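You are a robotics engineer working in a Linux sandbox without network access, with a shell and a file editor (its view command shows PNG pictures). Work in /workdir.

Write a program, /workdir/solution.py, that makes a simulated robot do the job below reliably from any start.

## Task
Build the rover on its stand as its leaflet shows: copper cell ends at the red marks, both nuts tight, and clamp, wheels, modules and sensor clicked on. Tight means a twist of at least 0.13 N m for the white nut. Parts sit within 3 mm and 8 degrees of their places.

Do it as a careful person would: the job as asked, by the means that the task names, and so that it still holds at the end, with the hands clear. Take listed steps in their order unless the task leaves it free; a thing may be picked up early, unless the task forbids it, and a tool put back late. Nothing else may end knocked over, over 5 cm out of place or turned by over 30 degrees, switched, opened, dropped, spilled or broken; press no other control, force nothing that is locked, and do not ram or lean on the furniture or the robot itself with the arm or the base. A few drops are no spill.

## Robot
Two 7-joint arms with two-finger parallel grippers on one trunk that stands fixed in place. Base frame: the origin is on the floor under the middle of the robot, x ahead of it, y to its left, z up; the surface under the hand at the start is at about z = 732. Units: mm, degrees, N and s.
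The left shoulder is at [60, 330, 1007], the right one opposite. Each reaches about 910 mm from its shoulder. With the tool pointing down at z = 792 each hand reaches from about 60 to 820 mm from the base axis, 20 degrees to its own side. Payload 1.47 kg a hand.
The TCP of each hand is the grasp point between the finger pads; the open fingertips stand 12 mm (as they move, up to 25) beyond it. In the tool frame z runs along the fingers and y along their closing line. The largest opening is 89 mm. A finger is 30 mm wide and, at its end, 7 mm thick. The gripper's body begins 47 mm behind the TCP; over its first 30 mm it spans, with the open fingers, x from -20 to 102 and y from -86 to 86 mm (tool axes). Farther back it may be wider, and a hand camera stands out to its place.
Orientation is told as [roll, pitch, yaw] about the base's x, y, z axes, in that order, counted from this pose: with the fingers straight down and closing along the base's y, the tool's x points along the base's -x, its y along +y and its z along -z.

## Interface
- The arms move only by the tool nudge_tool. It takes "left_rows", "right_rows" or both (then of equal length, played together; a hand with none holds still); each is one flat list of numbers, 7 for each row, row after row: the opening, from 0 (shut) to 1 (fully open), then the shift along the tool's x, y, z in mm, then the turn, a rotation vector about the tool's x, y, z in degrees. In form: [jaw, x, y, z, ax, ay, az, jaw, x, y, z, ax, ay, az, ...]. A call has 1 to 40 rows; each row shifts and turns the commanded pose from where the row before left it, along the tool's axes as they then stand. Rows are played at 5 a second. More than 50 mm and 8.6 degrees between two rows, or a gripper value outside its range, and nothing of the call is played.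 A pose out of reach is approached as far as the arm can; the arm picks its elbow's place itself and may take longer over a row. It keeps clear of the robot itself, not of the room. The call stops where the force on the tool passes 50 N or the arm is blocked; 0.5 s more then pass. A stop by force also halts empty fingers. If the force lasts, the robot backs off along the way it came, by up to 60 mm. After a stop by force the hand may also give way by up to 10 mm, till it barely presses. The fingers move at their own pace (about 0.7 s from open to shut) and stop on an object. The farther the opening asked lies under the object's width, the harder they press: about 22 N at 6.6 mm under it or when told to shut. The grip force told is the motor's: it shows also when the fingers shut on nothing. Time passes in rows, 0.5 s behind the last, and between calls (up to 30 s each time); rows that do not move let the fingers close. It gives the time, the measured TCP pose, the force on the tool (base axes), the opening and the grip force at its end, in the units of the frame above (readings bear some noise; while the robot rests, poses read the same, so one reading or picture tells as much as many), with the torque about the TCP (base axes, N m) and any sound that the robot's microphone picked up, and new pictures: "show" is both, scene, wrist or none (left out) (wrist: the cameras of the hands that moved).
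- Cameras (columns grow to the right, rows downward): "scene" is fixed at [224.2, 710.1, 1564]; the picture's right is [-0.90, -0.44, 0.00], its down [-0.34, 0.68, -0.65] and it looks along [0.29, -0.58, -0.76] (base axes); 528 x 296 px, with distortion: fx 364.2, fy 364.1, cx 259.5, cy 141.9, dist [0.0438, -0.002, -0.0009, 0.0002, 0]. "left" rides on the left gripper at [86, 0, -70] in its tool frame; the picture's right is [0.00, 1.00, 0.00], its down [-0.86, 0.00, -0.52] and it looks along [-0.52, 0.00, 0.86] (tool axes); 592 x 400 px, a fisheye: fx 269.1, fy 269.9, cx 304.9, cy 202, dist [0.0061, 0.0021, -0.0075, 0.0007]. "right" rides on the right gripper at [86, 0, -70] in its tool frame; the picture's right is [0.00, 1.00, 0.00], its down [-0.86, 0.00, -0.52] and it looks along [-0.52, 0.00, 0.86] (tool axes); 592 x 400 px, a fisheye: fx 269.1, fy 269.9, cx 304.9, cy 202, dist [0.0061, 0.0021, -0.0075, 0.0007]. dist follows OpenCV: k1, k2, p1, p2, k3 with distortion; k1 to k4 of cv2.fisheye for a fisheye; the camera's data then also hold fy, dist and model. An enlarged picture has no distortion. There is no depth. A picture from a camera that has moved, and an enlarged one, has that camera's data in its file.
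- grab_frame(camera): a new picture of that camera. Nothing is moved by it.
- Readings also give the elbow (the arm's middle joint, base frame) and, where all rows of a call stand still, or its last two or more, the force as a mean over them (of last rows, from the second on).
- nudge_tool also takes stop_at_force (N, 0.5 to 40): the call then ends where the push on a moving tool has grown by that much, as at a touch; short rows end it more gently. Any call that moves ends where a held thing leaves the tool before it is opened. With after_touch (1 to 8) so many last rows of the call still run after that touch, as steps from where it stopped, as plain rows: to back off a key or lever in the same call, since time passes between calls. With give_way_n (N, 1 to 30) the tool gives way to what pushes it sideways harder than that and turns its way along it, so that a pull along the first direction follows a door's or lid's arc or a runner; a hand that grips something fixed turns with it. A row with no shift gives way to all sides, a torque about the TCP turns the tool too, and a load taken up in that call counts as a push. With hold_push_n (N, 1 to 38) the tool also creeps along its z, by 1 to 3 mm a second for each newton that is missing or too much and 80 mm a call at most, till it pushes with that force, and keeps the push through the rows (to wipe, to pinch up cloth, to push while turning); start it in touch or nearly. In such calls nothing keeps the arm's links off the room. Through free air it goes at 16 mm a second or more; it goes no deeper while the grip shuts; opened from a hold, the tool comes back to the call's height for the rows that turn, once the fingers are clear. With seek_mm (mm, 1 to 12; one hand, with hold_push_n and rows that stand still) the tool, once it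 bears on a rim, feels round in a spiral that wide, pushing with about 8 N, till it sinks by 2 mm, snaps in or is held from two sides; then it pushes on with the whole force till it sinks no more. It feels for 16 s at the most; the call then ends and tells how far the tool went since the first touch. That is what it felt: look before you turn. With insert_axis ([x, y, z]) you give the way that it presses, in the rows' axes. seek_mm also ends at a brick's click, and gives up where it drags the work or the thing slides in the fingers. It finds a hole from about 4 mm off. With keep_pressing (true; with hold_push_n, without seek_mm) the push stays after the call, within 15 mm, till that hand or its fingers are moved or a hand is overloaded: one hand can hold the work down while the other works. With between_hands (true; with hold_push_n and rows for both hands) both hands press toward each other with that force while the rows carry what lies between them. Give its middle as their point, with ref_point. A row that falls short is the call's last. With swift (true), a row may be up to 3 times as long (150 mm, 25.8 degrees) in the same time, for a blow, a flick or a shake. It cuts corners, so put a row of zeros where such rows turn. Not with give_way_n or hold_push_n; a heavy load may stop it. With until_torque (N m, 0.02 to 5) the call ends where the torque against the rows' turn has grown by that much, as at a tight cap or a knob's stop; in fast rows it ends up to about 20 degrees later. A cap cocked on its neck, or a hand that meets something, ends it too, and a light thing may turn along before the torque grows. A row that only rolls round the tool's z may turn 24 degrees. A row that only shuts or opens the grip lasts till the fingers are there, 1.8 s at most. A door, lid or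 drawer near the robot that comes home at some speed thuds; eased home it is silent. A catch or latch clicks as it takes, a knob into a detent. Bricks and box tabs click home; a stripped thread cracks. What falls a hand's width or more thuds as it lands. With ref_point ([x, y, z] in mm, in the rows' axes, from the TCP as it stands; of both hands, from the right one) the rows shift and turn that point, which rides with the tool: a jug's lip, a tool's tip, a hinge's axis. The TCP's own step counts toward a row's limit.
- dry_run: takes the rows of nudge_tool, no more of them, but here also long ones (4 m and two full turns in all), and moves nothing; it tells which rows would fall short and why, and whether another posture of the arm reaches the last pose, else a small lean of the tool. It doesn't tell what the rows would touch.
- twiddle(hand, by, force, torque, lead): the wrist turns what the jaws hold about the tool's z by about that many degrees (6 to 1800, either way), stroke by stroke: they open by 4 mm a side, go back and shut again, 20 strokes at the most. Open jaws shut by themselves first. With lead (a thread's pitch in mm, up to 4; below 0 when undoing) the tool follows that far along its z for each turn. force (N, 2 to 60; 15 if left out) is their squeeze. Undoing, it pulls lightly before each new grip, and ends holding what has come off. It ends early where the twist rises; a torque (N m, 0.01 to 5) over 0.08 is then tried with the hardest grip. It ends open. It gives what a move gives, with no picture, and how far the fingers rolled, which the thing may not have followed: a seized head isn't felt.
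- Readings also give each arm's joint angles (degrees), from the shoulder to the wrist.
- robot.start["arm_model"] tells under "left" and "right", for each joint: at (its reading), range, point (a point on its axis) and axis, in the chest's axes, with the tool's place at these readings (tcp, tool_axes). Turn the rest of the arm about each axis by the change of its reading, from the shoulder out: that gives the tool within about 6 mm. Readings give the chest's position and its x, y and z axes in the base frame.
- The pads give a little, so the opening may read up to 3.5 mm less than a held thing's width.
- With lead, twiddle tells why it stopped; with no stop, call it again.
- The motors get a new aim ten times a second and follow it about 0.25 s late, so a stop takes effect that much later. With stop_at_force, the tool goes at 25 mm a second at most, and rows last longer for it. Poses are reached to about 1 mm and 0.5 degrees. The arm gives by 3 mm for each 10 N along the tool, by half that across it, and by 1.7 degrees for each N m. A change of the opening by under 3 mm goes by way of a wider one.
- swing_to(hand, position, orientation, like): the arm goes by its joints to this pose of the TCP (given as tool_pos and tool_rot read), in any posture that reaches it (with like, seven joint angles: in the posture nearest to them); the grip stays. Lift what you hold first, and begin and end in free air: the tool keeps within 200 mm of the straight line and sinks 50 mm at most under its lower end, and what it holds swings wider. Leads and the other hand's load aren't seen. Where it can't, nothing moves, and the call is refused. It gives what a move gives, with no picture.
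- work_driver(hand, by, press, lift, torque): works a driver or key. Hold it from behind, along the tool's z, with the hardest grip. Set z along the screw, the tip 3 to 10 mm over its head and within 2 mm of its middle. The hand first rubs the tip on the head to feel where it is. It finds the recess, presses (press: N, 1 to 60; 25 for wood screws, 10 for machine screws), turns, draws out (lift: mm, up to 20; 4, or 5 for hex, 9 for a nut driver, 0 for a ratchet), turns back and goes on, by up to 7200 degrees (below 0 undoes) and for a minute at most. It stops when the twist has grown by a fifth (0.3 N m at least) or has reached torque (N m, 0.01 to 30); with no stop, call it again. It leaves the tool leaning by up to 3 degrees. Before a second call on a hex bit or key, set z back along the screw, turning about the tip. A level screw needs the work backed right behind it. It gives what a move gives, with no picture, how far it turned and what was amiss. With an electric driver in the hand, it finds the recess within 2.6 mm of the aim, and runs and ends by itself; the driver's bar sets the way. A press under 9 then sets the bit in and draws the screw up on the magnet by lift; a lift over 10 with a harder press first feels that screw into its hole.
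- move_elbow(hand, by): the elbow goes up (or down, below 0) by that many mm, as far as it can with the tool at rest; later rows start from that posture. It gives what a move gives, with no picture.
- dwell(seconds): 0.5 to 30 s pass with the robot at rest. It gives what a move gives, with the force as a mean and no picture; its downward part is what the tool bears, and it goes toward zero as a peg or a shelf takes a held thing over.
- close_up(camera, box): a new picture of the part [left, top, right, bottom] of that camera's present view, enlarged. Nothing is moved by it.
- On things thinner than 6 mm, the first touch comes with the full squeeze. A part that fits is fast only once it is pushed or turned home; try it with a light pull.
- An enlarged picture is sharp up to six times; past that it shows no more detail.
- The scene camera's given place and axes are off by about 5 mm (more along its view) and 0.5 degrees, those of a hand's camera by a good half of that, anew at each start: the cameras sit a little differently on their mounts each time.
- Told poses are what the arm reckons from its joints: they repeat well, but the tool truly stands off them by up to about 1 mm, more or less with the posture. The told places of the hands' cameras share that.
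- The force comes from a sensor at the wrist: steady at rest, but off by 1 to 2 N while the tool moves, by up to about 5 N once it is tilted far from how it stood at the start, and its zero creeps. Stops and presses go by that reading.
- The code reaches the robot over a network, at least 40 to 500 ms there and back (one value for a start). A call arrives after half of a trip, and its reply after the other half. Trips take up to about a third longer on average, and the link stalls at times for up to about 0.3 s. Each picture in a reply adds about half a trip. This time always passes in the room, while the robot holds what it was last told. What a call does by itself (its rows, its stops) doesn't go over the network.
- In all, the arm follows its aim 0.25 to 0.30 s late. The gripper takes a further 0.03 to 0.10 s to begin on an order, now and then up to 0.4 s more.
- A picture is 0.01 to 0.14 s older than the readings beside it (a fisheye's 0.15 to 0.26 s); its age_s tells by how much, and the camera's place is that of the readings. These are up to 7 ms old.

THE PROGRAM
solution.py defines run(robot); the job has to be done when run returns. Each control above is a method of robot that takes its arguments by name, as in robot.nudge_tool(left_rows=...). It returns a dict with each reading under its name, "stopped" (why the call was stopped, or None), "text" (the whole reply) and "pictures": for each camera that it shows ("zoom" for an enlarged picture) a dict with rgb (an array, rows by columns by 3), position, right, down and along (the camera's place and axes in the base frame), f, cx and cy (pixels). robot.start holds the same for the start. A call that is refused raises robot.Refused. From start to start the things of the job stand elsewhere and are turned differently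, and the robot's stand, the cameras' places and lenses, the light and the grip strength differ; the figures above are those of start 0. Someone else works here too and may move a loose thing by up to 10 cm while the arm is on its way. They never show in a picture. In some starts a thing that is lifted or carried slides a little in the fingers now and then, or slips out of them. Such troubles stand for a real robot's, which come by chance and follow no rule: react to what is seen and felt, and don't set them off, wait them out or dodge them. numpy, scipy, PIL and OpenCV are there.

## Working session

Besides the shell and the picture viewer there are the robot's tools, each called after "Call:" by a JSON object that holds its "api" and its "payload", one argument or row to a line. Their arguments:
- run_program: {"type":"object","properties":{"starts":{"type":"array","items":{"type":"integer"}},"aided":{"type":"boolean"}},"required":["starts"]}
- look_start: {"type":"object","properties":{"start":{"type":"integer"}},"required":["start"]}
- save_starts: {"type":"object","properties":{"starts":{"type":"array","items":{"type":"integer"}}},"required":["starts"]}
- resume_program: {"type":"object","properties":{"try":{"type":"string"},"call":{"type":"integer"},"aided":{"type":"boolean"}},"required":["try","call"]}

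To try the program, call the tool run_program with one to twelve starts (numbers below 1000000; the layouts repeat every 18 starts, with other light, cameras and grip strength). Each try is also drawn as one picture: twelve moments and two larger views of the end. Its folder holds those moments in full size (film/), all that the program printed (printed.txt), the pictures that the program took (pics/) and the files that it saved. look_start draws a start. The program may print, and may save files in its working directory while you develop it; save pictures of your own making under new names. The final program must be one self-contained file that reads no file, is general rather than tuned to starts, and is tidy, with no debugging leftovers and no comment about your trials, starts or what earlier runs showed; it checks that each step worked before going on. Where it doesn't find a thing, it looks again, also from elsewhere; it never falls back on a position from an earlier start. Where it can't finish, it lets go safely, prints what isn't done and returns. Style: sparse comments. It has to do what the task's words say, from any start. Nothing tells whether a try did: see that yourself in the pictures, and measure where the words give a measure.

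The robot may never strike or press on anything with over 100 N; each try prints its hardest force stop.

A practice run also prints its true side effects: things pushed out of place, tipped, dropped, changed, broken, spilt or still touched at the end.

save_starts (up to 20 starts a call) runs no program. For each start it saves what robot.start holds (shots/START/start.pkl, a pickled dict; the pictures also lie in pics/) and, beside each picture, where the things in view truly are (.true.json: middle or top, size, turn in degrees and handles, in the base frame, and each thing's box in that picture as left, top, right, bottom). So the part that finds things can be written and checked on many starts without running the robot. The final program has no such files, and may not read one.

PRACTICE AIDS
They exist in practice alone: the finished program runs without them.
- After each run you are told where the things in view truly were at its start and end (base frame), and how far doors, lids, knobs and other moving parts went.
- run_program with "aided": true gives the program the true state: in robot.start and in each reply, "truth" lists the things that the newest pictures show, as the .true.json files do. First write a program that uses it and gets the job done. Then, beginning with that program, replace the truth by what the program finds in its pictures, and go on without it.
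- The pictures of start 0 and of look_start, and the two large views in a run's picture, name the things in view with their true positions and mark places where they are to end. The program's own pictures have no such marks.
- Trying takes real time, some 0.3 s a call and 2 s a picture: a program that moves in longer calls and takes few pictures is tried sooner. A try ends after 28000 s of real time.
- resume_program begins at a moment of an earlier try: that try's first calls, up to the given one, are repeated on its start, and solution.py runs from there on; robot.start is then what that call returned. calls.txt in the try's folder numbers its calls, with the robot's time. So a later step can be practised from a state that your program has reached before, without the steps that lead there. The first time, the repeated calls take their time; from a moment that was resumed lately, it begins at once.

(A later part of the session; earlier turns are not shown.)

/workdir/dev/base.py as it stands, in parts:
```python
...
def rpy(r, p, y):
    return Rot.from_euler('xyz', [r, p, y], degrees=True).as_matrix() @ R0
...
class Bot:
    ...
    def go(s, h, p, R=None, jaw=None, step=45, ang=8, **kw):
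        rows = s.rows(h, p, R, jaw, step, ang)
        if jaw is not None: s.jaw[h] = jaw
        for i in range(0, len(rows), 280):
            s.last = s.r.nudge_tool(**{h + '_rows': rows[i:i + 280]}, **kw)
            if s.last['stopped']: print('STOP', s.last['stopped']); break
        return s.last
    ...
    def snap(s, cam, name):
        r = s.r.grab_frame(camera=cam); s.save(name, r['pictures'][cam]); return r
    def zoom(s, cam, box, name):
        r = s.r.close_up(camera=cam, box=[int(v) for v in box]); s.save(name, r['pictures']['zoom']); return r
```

Call:
{"api": "run_program", "payload": {
  "starts": [0],
  "aided": true
}}

```text
start 0: the program ran to its end; ended at 5 s after 5 calls; force stops 0; side effects: none; picture: runs/002_start0/film.png
truly, at the start (base frame, mm): gear motor middle [579.0, 280.0, 749.0], turned -159.0 degrees; gear motor middle [543.0, 374.0, 749.0], turned 53.0 degrees; battery holder middle [380.0, 161.0, 739.0], turned -162.0 degrees; dry cell middle [371.0, 73.0, 744.0], turned -90.0 degrees; dry cell middle [368.0, 35.0, 744.0], turned -90.0 degrees; dry cell middle [371.0, -3.0, 744.0], turned -90.0 degrees; dry cell middle [371.0, -43.0, 744.0], turned -90.0 degrees; deck board middle [622.0, 89.0, 747.0], turned -100.0 degrees; motor clamp middle [400.0, 241.0, 736.0], turned -83.0 degrees; rover wheel middle [332.0, 334.0, 740.0], turned 50.0 degrees; rover wheel middle [448.0, 317.0, 740.0], turned -141.0 degrees; white nut middle [366.0, -89.0, 739.0], turned -171.0 degrees; white nut middle [359.0, -143.0, 739.0], turned -110.0 degrees; driver module middle [484.0, -73.0, 742.0], turned 24.0 degrees; controller module middle [634.0, -138.0, 739.0], turned 133.0 degrees; range sensor middle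 [613.0, -54.0, 746.0], turned -62.0 degrees
truly, at the end (base frame, mm): gear motor middle [579.0, 280.0, 749.0], turned -159.0 degrees; gear motor middle [543.0, 374.0, 749.0], turned 53.0 degrees; battery holder middle [380.0, 161.0, 739.0], turned -162.0 degrees; dry cell middle [371.0, 73.0, 744.0], turned -90.0 degrees; dry cell middle [368.0, 35.0, 744.0], turned -90.0 degrees; dry cell middle [371.0, -3.0, 744.0], turned -90.0 degrees; dry cell middle [371.0, -43.0, 744.0], turned -90.0 degrees; deck board middle [622.0, 89.0, 747.0], turned -100.0 degrees; motor clamp middle [400.0, 241.0, 736.0], turned -83.0 degrees; rover wheel middle [332.0, 334.0, 740.0], turned 50.0 degrees; rover wheel middle [448.0, 317.0, 740.0], turned -141.0 degrees; white nut middle [366.0, -89.0, 739.0], turned -171.0 degrees; white nut middle [359.0, -143.0, 739.0], turned -110.0 degrees; driver module middle [484.0, -73.0, 742.0], turned 24.0 degrees; controller module middle [634.0, -138.0, 739.0], turned 133.0 degrees; range sensor middle [613.0, -54.0, 746.0], turned -62.0 degrees
1.92 times; it has an f, cx and cy of its own
{'position': array([ 224.2,  710.1, 1564. ]), 'right': array([-0.896 , -0.4441,  0.    ]), 'down': array([-0.3387,  0.6833, -0.6468]), 'along': array([ 0.2873, -0.5795, -0.7626]), 'f': 700.9, 'cx': 444.2, 'cy': 270.9, 'age_s': 0.064} (296, 528, 3)
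time_s: 2.1
left_tool_pos: [408.0, 217.9, 1061.2]
left_tool_rot: [0.0, 0.1, 0.1]
left_force: [0.2, 0.3, 0.2]
left_ft_torque: [-0.05, 0.03, 0.0]
left_finger_gap: 88.7
left_grasp_force: 0.1
left_joint angles: [69.2, -30.7, -39.7, 122.4, -19.1, 82.6, -143.6]
left_elbow: [51.1, 449.0, 1279.9]
right_tool_pos: [399.5, -250.4, 999.8]
right_tool_rot: [0.1, -0.1, 0.0]
right_force: [0.1, -0.3, 0.6]
right_ft_torque: [0.05, 0.02, 0.0]
right_finger_gap: 88.7
right_grasp_force: 0.0
right_joint angles: [21.7, -25.1, -7.3, 135.5, -3.2, 69.3, -163.9]
right_elbow: [-9.0, -364.9, 1294.1]
right joints allow a turn about the tool's z of: [360.0, -80.0]
chest position: [0.2, -0.1, 1007.0]
chest axes: [[1.0, -0.0001, 0.0], [0.0001, 1.0, 0.0], [0.0, 0.0, 1.0]]
time_s: 4.0
left_tool_pos: [600.1, 90.6, 1000.7]
left_tool_rot: [0.0, -19.9, 0.1]
left_force: [-0.4, 0.3, 0.2]
left_ft_torque: [-0.03, -0.05, -0.01]
left_finger_gap: 88.7
left_grasp_force: 0.0
left_joint angles: [70.7, 13.6, -48.0, 106.0, 2.3, 46.6, -156.1]
left_elbow: [130.8, 245.9, 1284.1]
right_tool_pos: [399.8, -249.9, 999.9]
right_tool_rot: [0.0, -0.1, 0.0]
right_force: [0.1, -0.3, 0.4]
right_ft_torque: [0.04, 0.01, 0.0]
right_finger_gap: 88.7
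right_grasp_force: 0.0
right_joint angles: [21.7, -25.0, -7.2, 135.4, -3.3, 69.3, -163.8]
right_elbow: [-9.1, -364.2, 1295.0]
left joints allow a turn about the tool's z of: [20.0, -360.0]
chest position: [0.2, -0.0, 1007.0]
chest axes: [[1.0, -0.0001, 0.0], [0.0001, 1.0, -0.0001], [0.0, 0.0001, 1.0]]
dict_keys(['stopped', 'text', 'taken', 'truth', 'pictures']) taken
{'position': array([ 494.9,   89.5, 1036.3]), 'right': array([ 9.e-04,  1.e+00, -1.e-04]), 'down': array([ 6.253e-01, -5.000e-04,  7.804e-01]), 'along': array([ 7.804e-01, -7.000e-04, -6.253e-01]), 'f': 416.6, 'cx': 308.3, 'cy': 357.0, 'age_s': 0.22} (592, 592, 3)
```

```bash
cd /workdir; ls -R runs/002_start0; cat runs/002_start0/calls.txt; cat runs/002_start0/printed.txt | head -20
```

```text
runs/002_start0:
calls.txt
film
film.png
l1.pkl
l1.png
pics
printed.txt
solution.py
z_l1.pkl
z_l1.png
z_scene.pkl
z_scene.png

runs/002_start0/film:
00_0s.png
01_0s.png
02_0s.png
03_0s.png
04_0s.png
05_0s.png
06_5s.png
07_5s.png
08_5s.png
09_5s.png
10_5s.png
11_5s.png

runs/002_start0/pics:
000_left.json
000_left.png
000_right.json
000_right.png
000_scene.json
000_scene.png
001_zoom.json
001_zoom.png
004_left.json
004_left.png
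005_zoom.json
005_zoom.png
1 0.1 s close_up
2 2.1 s nudge_tool
3 4.0 s nudge_tool
4 4.2 s grab_frame
5 4.5 s close_up
1.92 times; it has an f, cx and cy of its own
{'position': array([ 224.2,  710.1, 1564. ]), 'right': array([-0.896 , -0.4441,  0.    ]), 'down': array([-0.3387,  0.6833, -0.6468]), 'along': array([ 0.2873, -0.5795, -0.7626]), 'f': 700.9, 'cx': 444.2, 'cy': 270.9, 'age_s': 0.064} (296, 528, 3)
time_s: 2.1
left_tool_pos: [408.0, 217.9, 1061.2]
left_tool_rot: [0.0, 0.1, 0.1]
left_force: [0.2, 0.3, 0.2]
left_ft_torque: [-0.05, 0.03, 0.0]
left_finger_gap: 88.7
left_grasp_force: 0.1
left_joint angles: [69.2, -30.7, -39.7, 122.4, -19.1, 82.6, -143.6]
left_elbow: [51.1, 449.0, 1279.9]
right_tool_pos: [399.5, -250.4, 999.8]
right_tool_rot: [0.1, -0.1, 0.0]
right_force: [0.1, -0.3, 0.6]
right_ft_torque: [0.05, 0.02, 0.0]
right_finger_gap: 88.7
right_grasp_force: 0.0
right_joint angles: [21.7, -25.1, -7.3, 135.5, -3.2, 69.3, -163.9]
right_elbow: [-9.0, -364.9, 1294.1]
right joints allow a turn about the tool's z of: [360.0, -80.0]
```

View /workdir/runs/002_start0/film.png

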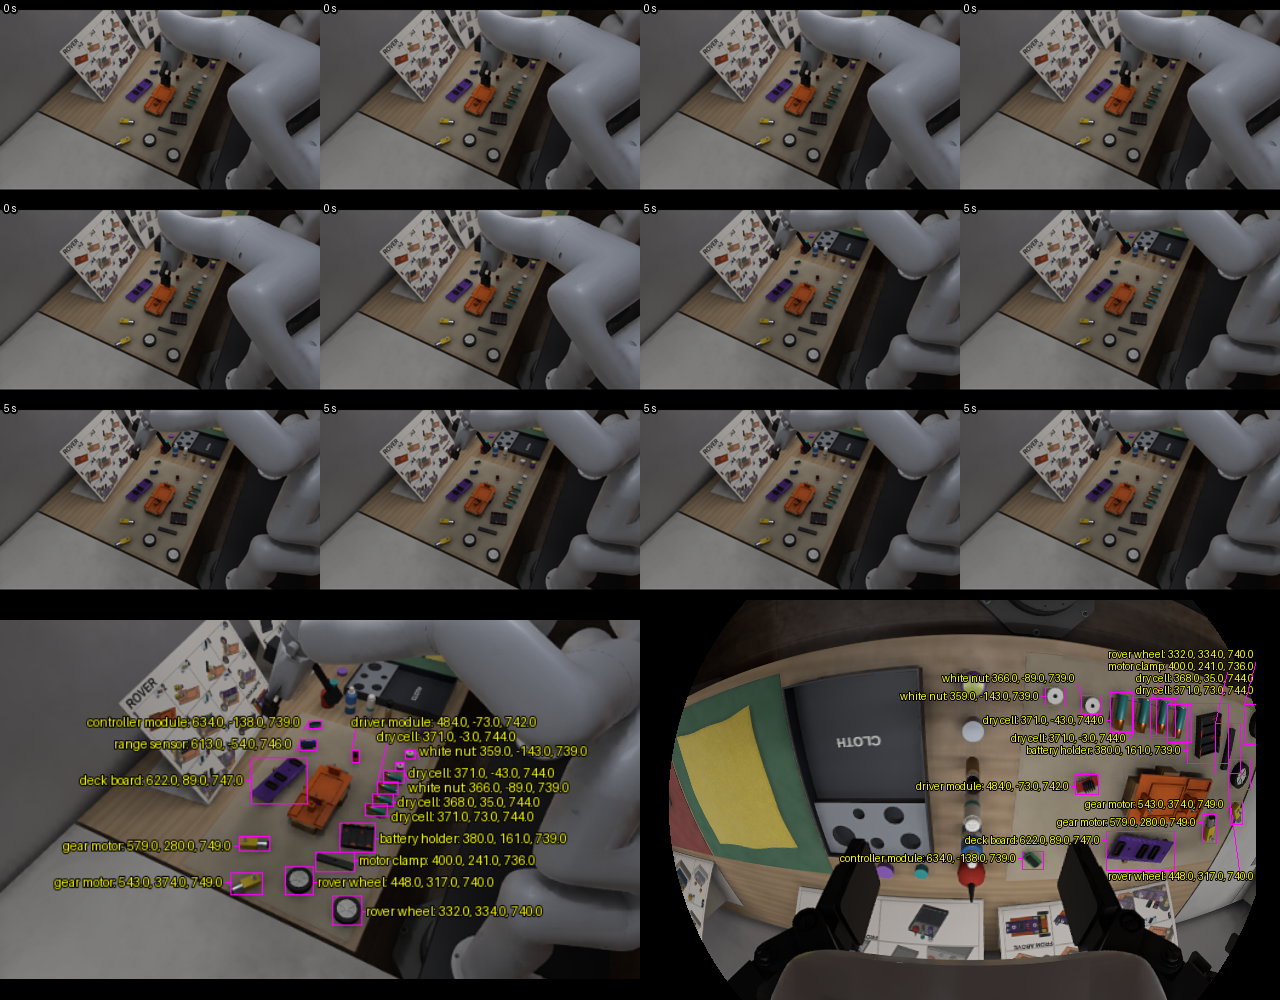

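```bash
cd /workdir; python3 -c "
import cv2,numpy as np
a=cv2.imread('runs/002_start0/l1.png');b=cv2.imread('runs/002_start0/z_l1.png')
a=cv2.copyMakeBorder(a,0,192,0,0,0)
cv2.imwrite('/tmp/a.png',np.hstack([a,b])[::-1,::-1])"
```

```text
(no output)
```

View /tmp/a.png

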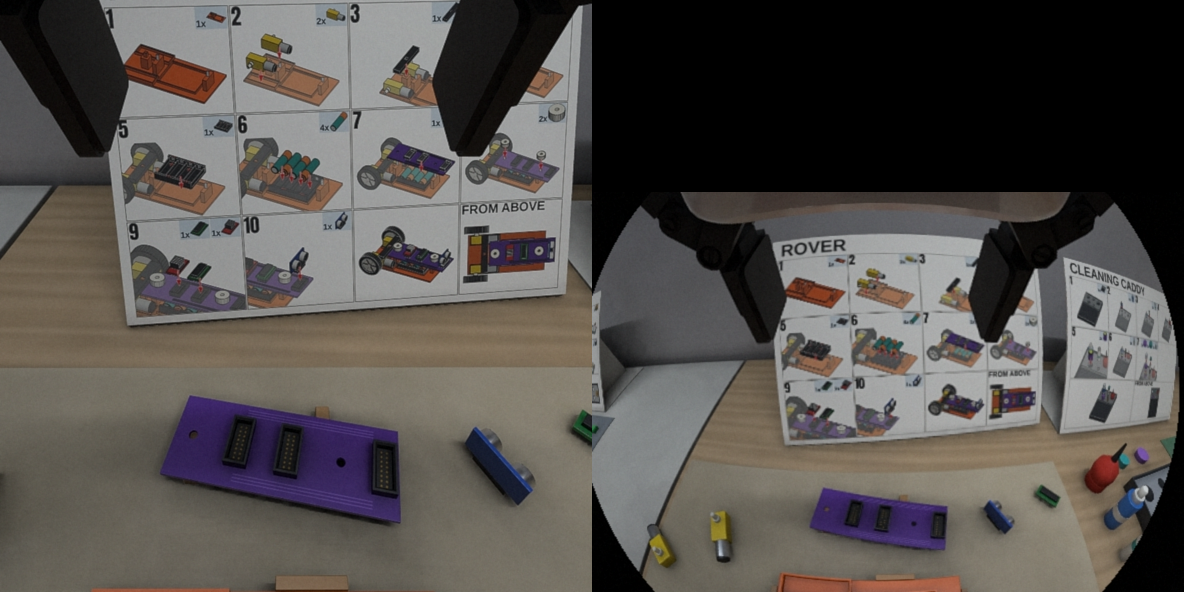

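```bash
cd /workdir && cat >> dev/base.py <<'EOF'
def project(pic, P):
    P = np.asarray(P, float); d = P - pic['position']
    x, y, z = d @ pic['right'], d @ pic['down'], d @ pic['along']
    fy = pic.get('fy', pic['f'])
    if pic.get('model') == 'fisheye':
        r = np.hypot(x, y); t = np.arctan2(r, z); k = pic['dist']
        s = t * (1 + k[0] * t**2 + k[1] * t**4 + k[2] * t**6 + k[3] * t**8) / np.maximum(r, 1e-9)
        return np.stack([pic['cx'] + pic['f'] * x * s, pic['cy'] + fy * y * s], -1)
    x, y = x / z, y / z
    if pic.get('model') == 'radial':
        k = pic['dist']; r2 = x * x + y * y; s = 1 + k[0] * r2 + k[1] * r2**2 + k[4] * r2**3
        x, y = x * s + 2 * k[2] * x * y + k[3] * (r2 + 2 * x * x), y * s + k[2] * (r2 + 2 * y * y) + 2 * k[3] * x * y
    return np.stack([pic['cx'] + pic['f'] * x, pic['cy'] + fy * y], -1)
def rays(pic, uv):
    uv = np.asarray(uv, float)
    x = (uv[..., 0] - pic['cx']) / pic['f']; y = (uv[..., 1] - pic['cy']) / pic.get('fy', pic['f'])
    if pic.get('model') == 'fisheye':
        td = np.hypot(x, y); t = td.copy(); k = pic['dist']
        for _ in range(8):
            t = td / (1 + k[0] * t**2 + k[1] * t**4 + k[2] * t**6 + k[3] * t**8)
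        s = np.sin(t) / np.maximum(td, 1e-9); x, y, z = x * s, y * s, np.cos(t)
    else:
        z = np.ones_like(x)
    d = x[..., None] * pic['right'] + y[..., None] * pic['down'] + z[..., None] * pic['along']
    return d / np.linalg.norm(d, axis=-1, keepdims=True)
def on_plane(pic, uv, z):
    d = rays(pic, uv)
    return pic['position'] + d * ((z - pic['position'][2]) / d[..., 2])[..., None]
def zoom_at(b, cam, pic, P, size, name):
    uv = project(pic, P); w = size / np.linalg.norm(np.array(P) - pic['position']) * pic['f'] / 2
    return b.zoom(cam, [max(0, uv[0] - w), max(0, uv[1] - w), min(591, uv[0] + w), min(399, uv[1] + w)], name)
EOF
python3 - <<'EOF'
exec(open('dev/base.py').read())
p=pickle.load(open('runs/002_start0/z_l1.pkl','rb'))
print(on_plane(p,[[591-128,591-325],[591-566,591-295]],732))
EOF
cat dev/base.py > solution.py; cat >> solution.py <<'EOF'
def run(robot):
    b = Bot(robot)
    r = b.go('right', [400, -250, 1000], rpy(0, 0, 0))
    r = b.go('left', [620, 80, 1050], rpy(0, -45, 0))
    r = b.snap('left', 'l1')
    pic = r['pictures']['left']
EOF
```

```text
[[ 741.20931463  231.26712037  732.        ]
 [ 778.10212295 -190.58554646  732.        ]]
```

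```bash
cd /workdir && cat dev/base.py > solution.py; cat >> solution.py <<'EOF'
def run(robot):
    b = Bot(robot)
    r = b.go('right', [400, -250, 1000], rpy(0, 0, 0))
    r = b.go('left', [660, 20, 1100], rpy(0, -45, 0))
    r = b.snap('left', 'l1')
    pic = r['pictures']['left']
    A = np.array([741.2, 231.3, 732]); B = np.array([778.1, -190.6, 732])
    u = (B - A) / np.linalg.norm(B - A); n = np.cross([0, 0, 1], u)
    up = n * 0.5 + np.array([0, 0, 0.866])
    print(n)
    for i in range(3):
        for j in range(4):
            P = A + u * (53 + 105 * j) + up * (45 + 90 * (2 - i))
            zoom_at(b, 'left', pic, P, 130, f'p{i*4+j+1}')
EOF
```

```text
(no output)
```

Call:
{"api": "run_program", "payload": {
  "starts": [0],
  "aided": true
}}

```text
start 0: the program ran to its end; ended at 9 s after 15 calls; force stops 0; side effects: none; picture: runs/003_start0/film.png
truly, at the start (base frame, mm): gear motor middle [579.0, 280.0, 749.0], turned -159.0 degrees; gear motor middle [543.0, 374.0, 749.0], turned 53.0 degrees; battery holder middle [380.0, 161.0, 739.0], turned -162.0 degrees; dry cell middle [371.0, 73.0, 744.0], turned -90.0 degrees; dry cell middle [368.0, 35.0, 744.0], turned -90.0 degrees; dry cell middle [371.0, -3.0, 744.0], turned -90.0 degrees; dry cell middle [371.0, -43.0, 744.0], turned -90.0 degrees; deck board middle [622.0, 89.0, 747.0], turned -100.0 degrees; motor clamp middle [400.0, 241.0, 736.0], turned -83.0 degrees; rover wheel middle [332.0, 334.0, 740.0], turned 50.0 degrees; rover wheel middle [448.0, 317.0, 740.0], turned -141.0 degrees; white nut middle [366.0, -89.0, 739.0], turned -171.0 degrees; white nut middle [359.0, -143.0, 739.0], turned -110.0 degrees; driver module middle [484.0, -73.0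, 742.0], turned 24.0 degrees; controller module middle [634.0, -138.0, 739.0], turned 133.0 degrees; range sensor middle [613.0, -54.0, 746.0], turned -62.0 degrees
truly, at the end (base frame, mm): gear motor middle [579.0, 280.0, 749.0], turned -159.0 degrees; gear motor middle [543.0, 374.0, 749.0], turned 53.0 degrees; battery holder middle [380.0, 161.0, 739.0], turned -162.0 degrees; dry cell middle [371.0, 73.0, 744.0], turned -90.0 degrees; dry cell middle [368.0, 35.0, 744.0], turned -90.0 degrees; dry cell middle [371.0, -3.0, 744.0], turned -90.0 degrees; dry cell middle [371.0, -43.0, 744.0], turned -90.0 degrees; deck board middle [622.0, 89.0, 747.0], turned -100.0 degrees; motor clamp middle [400.0, 241.0, 736.0], turned -83.0 degrees; rover wheel middle [332.0, 334.0, 740.0], turned 50.0 degrees; rover wheel middle [448.0, 317.0, 740.0], turned -141.0 degrees; white nut middle [366.0, -89.0, 739.0], turned -171.0 degrees; white nut middle [359.0, -143.0, 739.0], turned -110.0 degrees; driver module middle [484.0, -73.0, 742.0], turned 24.0 degrees; controller module middle [634.0, -138.0, 739.0], turned 133.0 degrees; range sensor middle [613.0, -54.0, 746.0], turned -62.0 degrees
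[ 0.99619705  0.08712887 -0.        ]
```

```bash
cd /workdir; cat > dev/mont.py <<'EOF'
import sys, cv2, numpy as np
# usage: mont.py out cols size flip files...
out, cols, size, flip = sys.argv[1], int(sys.argv[2]), int(sys.argv[3]), int(sys.argv[4])
ims=[]
for f in sys.argv[5:]:
    im=cv2.imread(f)
    if im is None: print('missing',f); continue
    s=size/im.shape[1]
    im=cv2.resize(im,None,fx=s,fy=s,interpolation=cv2.INTER_AREA if s<1 else cv2.INTER_CUBIC)
    if flip&1: im=im[::-1,::-1].copy()
    if flip&2: im=(255*np.clip(im/np.percentile(im,99.5),0,1)**0.7).astype(np.uint8)
    cv2.putText(im,f.split('/')[-1][:-4],(3,14),0,0.5,(0,255,255),1)
    ims.append(im)
H=max(i.shape[0] for i in ims); W=max(i.shape[1] for i in ims)
ims=[cv2.copyMakeBorder(i,0,H-i.shape[0],0,W-i.shape[1],0) for i in ims]
while len(ims)%cols: ims.append(ims[0]*0)
cv2.imwrite(out,np.vstack([np.hstack(ims[i:i+cols]) for i in range(0,len(ims),cols)]))
EOF
python3 dev/mont.py /tmp/a.png 3 560 3 runs/003_start0/p{1,2,3,4,5,6}.png;python3 dev/mont.py /tmp/b.png 3 560 3 runs/003_start0/p{7,8,9,10,11,12}.png
```

```text
(no output)
```

View /tmp/a.png

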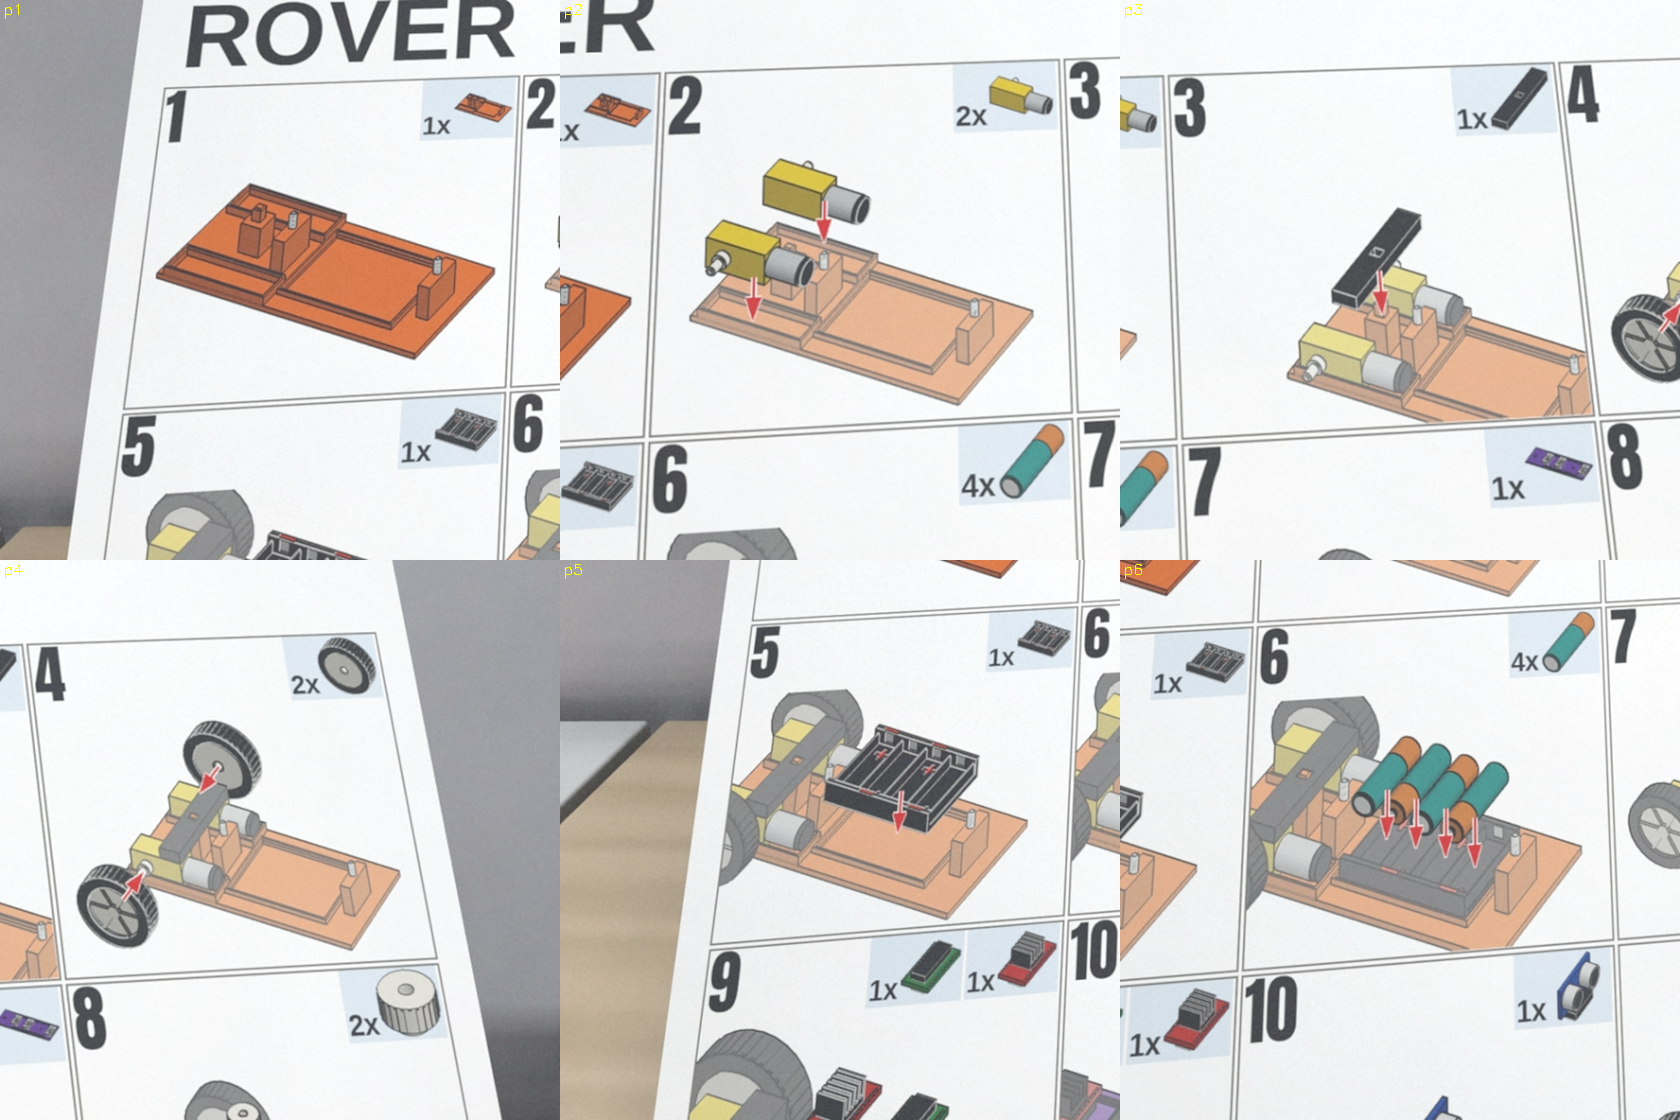

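View /tmp/b.png

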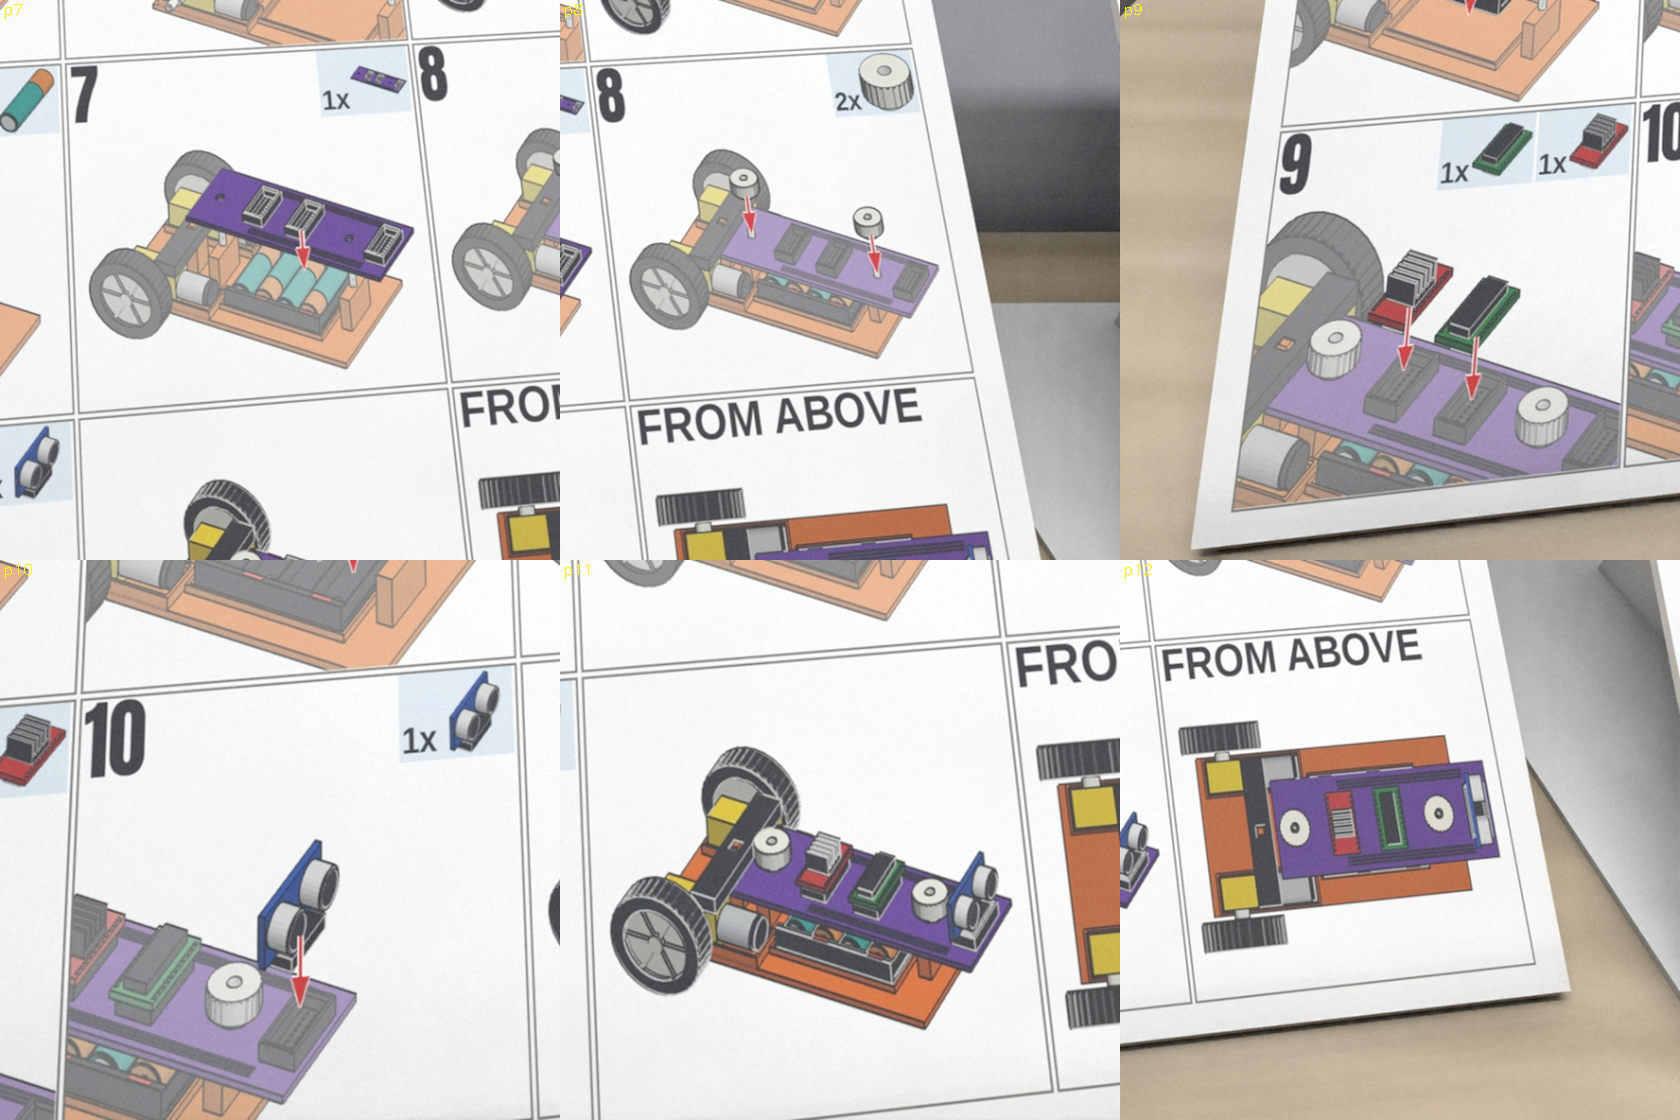

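```bash
cd /workdir && cat >> dev/base.py <<'EOF'
CAMP = np.array([86., 0, -70])
def view_pose(P, az, el, D, off=0):
    R = rpy(0, el - 58.7 + off, az)
    d = np.array([np.cos(np.radians(az)) * np.cos(np.radians(el)), np.sin(np.radians(az)) * np.cos(np.radians(el)), -np.sin(np.radians(el))])
    return np.array(P, float) - D * d - R @ CAMP, R
def view(b, h, P, az, el, D, size, name, off=0):
    p, R = view_pose(P, az, el, D, off)
    b.go(h, p, R)
    r = b.r.nudge_tool(**{h + '_rows': [b.jaw[h], 0, 0, 0, 0, 0, 0]}, show='wrist'); b.last = r
    pic = r['pictures'][h]
    print(name, np.round(p), r[h + '_tool_pos'], r[h + '_tool_rot'], r[h + '_joint angles'])
    return zoom_at(b, h, pic, P, size, name)
EOF
cat dev/base.py > solution.py; cat >> solution.py <<'EOF'
def run(robot):
    b = Bot(robot)
    b.go('right', [400, -300, 1000], rpy(0, 0, 0))
    h = 'left'
    C = [500, 90, 770]
    view(b, h, C, 0, 90, 260, 230, 'ch_top', off=-31)
    view(b, h, [500, 140, 770], 0, 90, 200, 120, 'ch_top_rear', off=-31)
    view(b, h, [500, 40, 770], 0, 90, 200, 120, 'ch_top_front', off=-31)
    view(b, h, C, 0, 45, 260, 230, 'ch_45')
    view(b, h, C, 0, 18, 260, 230, 'ch_18')
    view(b, h, [500, 140, 770], 0, 25, 200, 120, 'ch_rear25')
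    view(b, h, [500, 40, 770], 0, 25, 200, 120, 'ch_front25')
    view(b, h, [500, 140, 770], -45, 45, 200, 130, 'ch_rear45')
    view(b, h, [500, 140, 770], -90, 25, 220, 130, 'ch_rear90')
    view(b, h, [500, 140, 770], -90, 60, 220, 130, 'ch_rear90b')
    for n, P, s in [('motor', [579, 280, 749], 85), ('wheel', [448, 317, 740], 75), ('clamp', [400, 241, 736], 100), ('holder', [380, 161, 739], 105), ('cells', [371, 50, 744], 100), ('deck', [622, 89, 747], 180)]:
        view(b, h, P, 0, 90, 200, s, n + '_top', off=-31)
        view(b, h, P, -10, 35, 200, s, n + '_a')
        view(b, h, P, -75, 35, 200, s, n + '_b')
    b.go(h, [400, 300, 1000], rpy(0, 0, 0))
    h = 'right'
    for n, P, s in [('nut', [366, -89, 739], 40), ('driver', [484, -73, 742], 55), ('ctrl', [634, -138, 739], 55), ('sensor', [613, -54, 746], 60)]:
        view(b, h, P, 0, 90, 180, s, n + '_top', off=-31)
        view(b, h, P, 0, 25, 200, s, n + '_a')
        view(b, h, P, 70, 40, 200, s, n + '_b')
EOF
```

```text
(no output)
```

Call:
{"api": "run_program", "payload": {
  "starts": [0]
}}

```text
start 0: the program ran to its end; ended at 144 s after 122 calls; force stops 0; side effects: none; picture: runs/004_start0/film.png
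truly, at the start (base frame, mm): gear motor middle [579.0, 280.0, 749.0], turned -159.0 degrees; gear motor middle [543.0, 374.0, 749.0], turned 53.0 degrees; battery holder middle [380.0, 161.0, 739.0], turned -162.0 degrees; dry cell middle [371.0, 73.0, 744.0], turned -90.0 degrees; dry cell middle [368.0, 35.0, 744.0], turned -90.0 degrees; dry cell middle [371.0, -3.0, 744.0], turned -90.0 degrees; dry cell middle [371.0, -43.0, 744.0], turned -90.0 degrees; deck board middle [622.0, 89.0, 747.0], turned -100.0 degrees; motor clamp middle [400.0, 241.0, 736.0], turned -83.0 degrees; rover wheel middle [332.0, 334.0, 740.0], turned 50.0 degrees; rover wheel middle [448.0, 317.0, 740.0], turned -141.0 degrees; white nut middle [366.0, -89.0, 739.0], turned -171.0 degrees; white nut middle [359.0, -143.0, 739.0], turned -110.0 degrees; driver module middle [484.0, -73.0, 742.0], turned 24.0 degrees; controller module middle [634.0, -138.0, 739.0], turned 133.0 degrees; range sensor middle [613.0, -54.0, 746.0], turned -62.0 degrees
truly, at the end (base frame, mm): gear motor middle [579.0, 280.0, 749.0], turned -159.0 degrees; gear motor middle [543.0, 374.0, 749.0], turned 53.0 degrees; battery holder middle [380.0, 161.0, 739.0], turned -162.0 degrees; dry cell middle [371.0, 73.0, 744.0], turned -90.0 degrees; dry cell middle [368.0, 35.0, 744.0], turned -90.0 degrees; dry cell middle [371.0, -3.0, 744.0], turned -90.0 degrees; dry cell middle [371.0, -43.0, 744.0], turned -90.0 degrees; deck board middle [622.0, 89.0, 747.0], turned -100.0 degrees; motor clamp middle [400.0, 241.0, 736.0], turned -83.0 degrees; rover wheel middle [332.0, 334.0, 740.0], turned 50.0 degrees; rover wheel middle [448.0, 317.0, 740.0], turned -141.0 degrees; white nut middle [366.0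, -89.0, 739.0], turned -171.0 degrees; white nut middle [359.0, -143.0, 739.0], turned -110.0 degrees; driver module middle [484.0, -73.0, 742.0], turned 24.0 degrees; controller module middle [634.0, -138.0, 739.0], turned 133.0 degrees; range sensor middle [613.0, -54.0, 746.0], turned -62.0 degrees
46.1] [63.9, -86.6, -86.6, 166.6, -87.9, 64.1, -175.2]
holder_top [466. 161. 869.] [465.2, 161.3, 868.7] [0.0, 0.3, -0.2] [122.1, -63.3, -83.2, 126.2, -64.2, 79.7, -112.7]
holder_a [324. 171. 824.] [323.9, 169.7, 824.0] [-0.2, -23.7, -9.9] [95.3, -67.5, -72.5, 170.2, -94.1, 66.4, -95.2]
holder_b [365. 216. 824.] [356.0, 205.5, 824.3] [-0.3, -23.8, -59.5] [79.1, -89.5, -86.6, 164.7, -88.2, 66.6, -175.4]
cells_top [457.  50. 874.] [456.8, 49.4, 872.9] [0.2, 0.2, 0.1] [143.6, -66.8, -85.5, 115.6, -67.0, 84.2, -101.1]
cells_a [315.  60. 829.] [314.8, 60.2, 829.3] [0.2, -23.4, -10.3] [131.5, -61.8, -78.1, 155.1, -91.5, 73.3, -76.9]
cells_b [356. 105. 829.] [356.3, 105.2, 828.7] [0.2, -23.9, -75.0] [105.3, -77.8, -87.0, 155.2, -84.8, 56.3, -173.9]
deck_top [708.  89. 877.] [708.4, 90.1, 876.3] [0.2, 0.3, -0.1] [174.6, -70.8, -107.4, 48.7, -64.3, 90.6, -139.7]
deck_a [566.  99. 832.] [565.2, 98.0, 832.0] [-0.2, -23.8, -9.9] [135.3, -57.6, -99.7, 121.8, -90.0, 55.9, -108.8]
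deck_b [607. 144. 832.] [596.3, 131.9, 832.2] [0.0, -23.8, -56.4] [125.7, -86.8, -88.8, 115.0, -88.5, 66.0, -175.3]
nut_top [452. -89. 849.] [451.6, -88.6, 848.6] [0.0, 0.0, 0.0] [30.1, 7.8, 1.5, 128.7, -0.3, 43.5, -148.2]
nut_a [295. -89. 813.] [295.4, -89.5, 813.9] [0.1, -33.4, -0.1] [27.8, -14.2, 25.1, 164.4, -70.9, 21.4, -60.8]
nut_b [ 349. -135.  829.] [349.6, -136.1, 829.3] [-0.1, -18.6, 70.1] [97.8, -57.0, -81.8, 158.4, -71.1, 43.9, -175.5]
driver_top [570. -73. 852.] [569.1, -72.5, 850.9] [0.3, 0.4, -0.1] [155.8, -48.6, -113.7, 98.2, -47.8, 66.9, -124.1]
driver_a [413. -73. 816.] [412.7, -72.9, 816.6] [-0.2, -33.6, 0.2] [144.8, -11.4, -105.5, 146.3, -88.5, 30.2, -63.6]
driver_b [ 467. -119.  832.] [465.9, -118.2, 831.2] [-0.4, -19.2, 67.8] [116.4, -74.1, -89.2, 136.1, -80.2, 60.1, -175.6]
ctrl_top [ 720. -138.  849.] [719.4, -138.4, 848.9] [0.2, 0.2, 0.0] [166.9, -72.0, -107.3, 55.1, -65.2, 86.8, -141.5]
ctrl_a [ 563. -138.  813.] [563.4, -137.9, 813.0] [-0.3, -33.6, 0.1] [131.5, -52.3, -103.5, 129.8, -106.2, 52.7, -86.7]
ctrl_b [ 617. -184.  829.] [604.1, -173.6, 824.7] [-1.7, -22.0, 53.8] [121.6, -85.0, -90.1, 115.9, -88.8, 65.9, -175.4]
sensor_top [699. -54. 856.] [696.5, -55.3, 855.8] [0.0, -0.4, 0.8] [175.2, -76.6, -97.9, 51.3, -75.0, 92.1, -135.0]
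sensor_a [542. -54. 820.] [541.9, -54.7, 820.0] [0.3, -33.5, 0.1] [142.5, -65.1, -97.1, 126.0, -108.8, 69.9, -83.7]
sensor_b [ 596. -100.  836.] [589.1, -94.0, 834.2] [-1.2, -20.7, 60.5] [132.6, -82.1, -90.2, 112.0, -85.6, 66.3, -175.2]
```

```bash
cd /workdir; R=runs/004_start0; python3 dev/mont.py /tmp/a.png 3 592 3 $R/ch_{top,45,18,top_rear,rear25,rear45}.png;python3 dev/mont.py /tmp/b.png 2 592 3 $R/ch_{top_front,front25,rear90,rear90b}.png; head -12 $R/printed.txt
```

```text
ch_top [586.  90. 960.] [585.9, 89.5, 959.1] [0.0, 0.4, 0.0] [61.6, 29.0, -47.5, 89.2, 22.2, 72.0, -169.4]
ch_top_rear [586. 140. 900.] [585.4, 140.2, 899.7] [0.1, 0.0, -0.1] [59.7, 28.0, -47.1, 100.9, 22.9, 61.3, -175.4]
ch_top_front [586.  40. 900.] [585.7, 40.2, 899.8] [0.0, 0.5, -0.1] [61.0, 35.8, -42.4, 88.1, 25.7, 66.6, -166.7]
ch_45 [416.  90. 906.] [416.2, 89.4, 906.0] [0.1, -13.7, 0.1] [86.5, -14.3, -48.8, 140.5, -29.6, 41.7, -121.2]
ch_18 [364.  90. 853.] [363.9, 89.7, 853.2] [-0.1, -40.8, 0.0] [74.5, -14.2, -28.4, 158.0, -87.3, 34.1, -58.4]
ch_rear25 [429. 140. 844.] [429.5, 140.5, 844.1] [-0.2, -33.8, 0.1] [65.9, -8.0, -40.2, 152.8, -85.9, 18.3, -75.1]
ch_front25 [429.  40. 844.] [429.2, 40.2, 844.2] [0.3, -33.6, -0.3] [72.3, 3.8, -31.4, 142.0, -67.4, 21.3, -77.5]
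ch_rear45 [471. 169. 864.] [469.7, 169.3, 863.4] [-0.2, -13.6, -44.9] [103.7, -30.1, -85.4, 141.0, -42.0, 36.1, -175.7]
ch_rear90 [500. 229. 852.] [479.7, 188.7, 859.9] [-1.8, -20.1, -58.5] [106.2, -92.2, -79.5, 137.2, -83.8, 78.5, -175.1]
ch_rear90b [500. 166. 889.] [480.4, 188.1, 860.3] [-1.7, -19.6, -59.5] [109.2, -102.2, -76.1, 136.4, -88.4, 88.7, -175.5]
motor_top [665. 280. 879.] [664.3, 280.2, 878.9] [0.1, 0.2, -0.1] [136.1, -81.4, -81.2, 83.7, -82.2, 99.8, -139.0]
motor_a [523. 290. 834.] [522.7, 288.8, 834.1] [0.0, -23.5, -9.8] [96.0, -92.1, -83.6, 141.6, -103.8, 79.7, -131.4]
```

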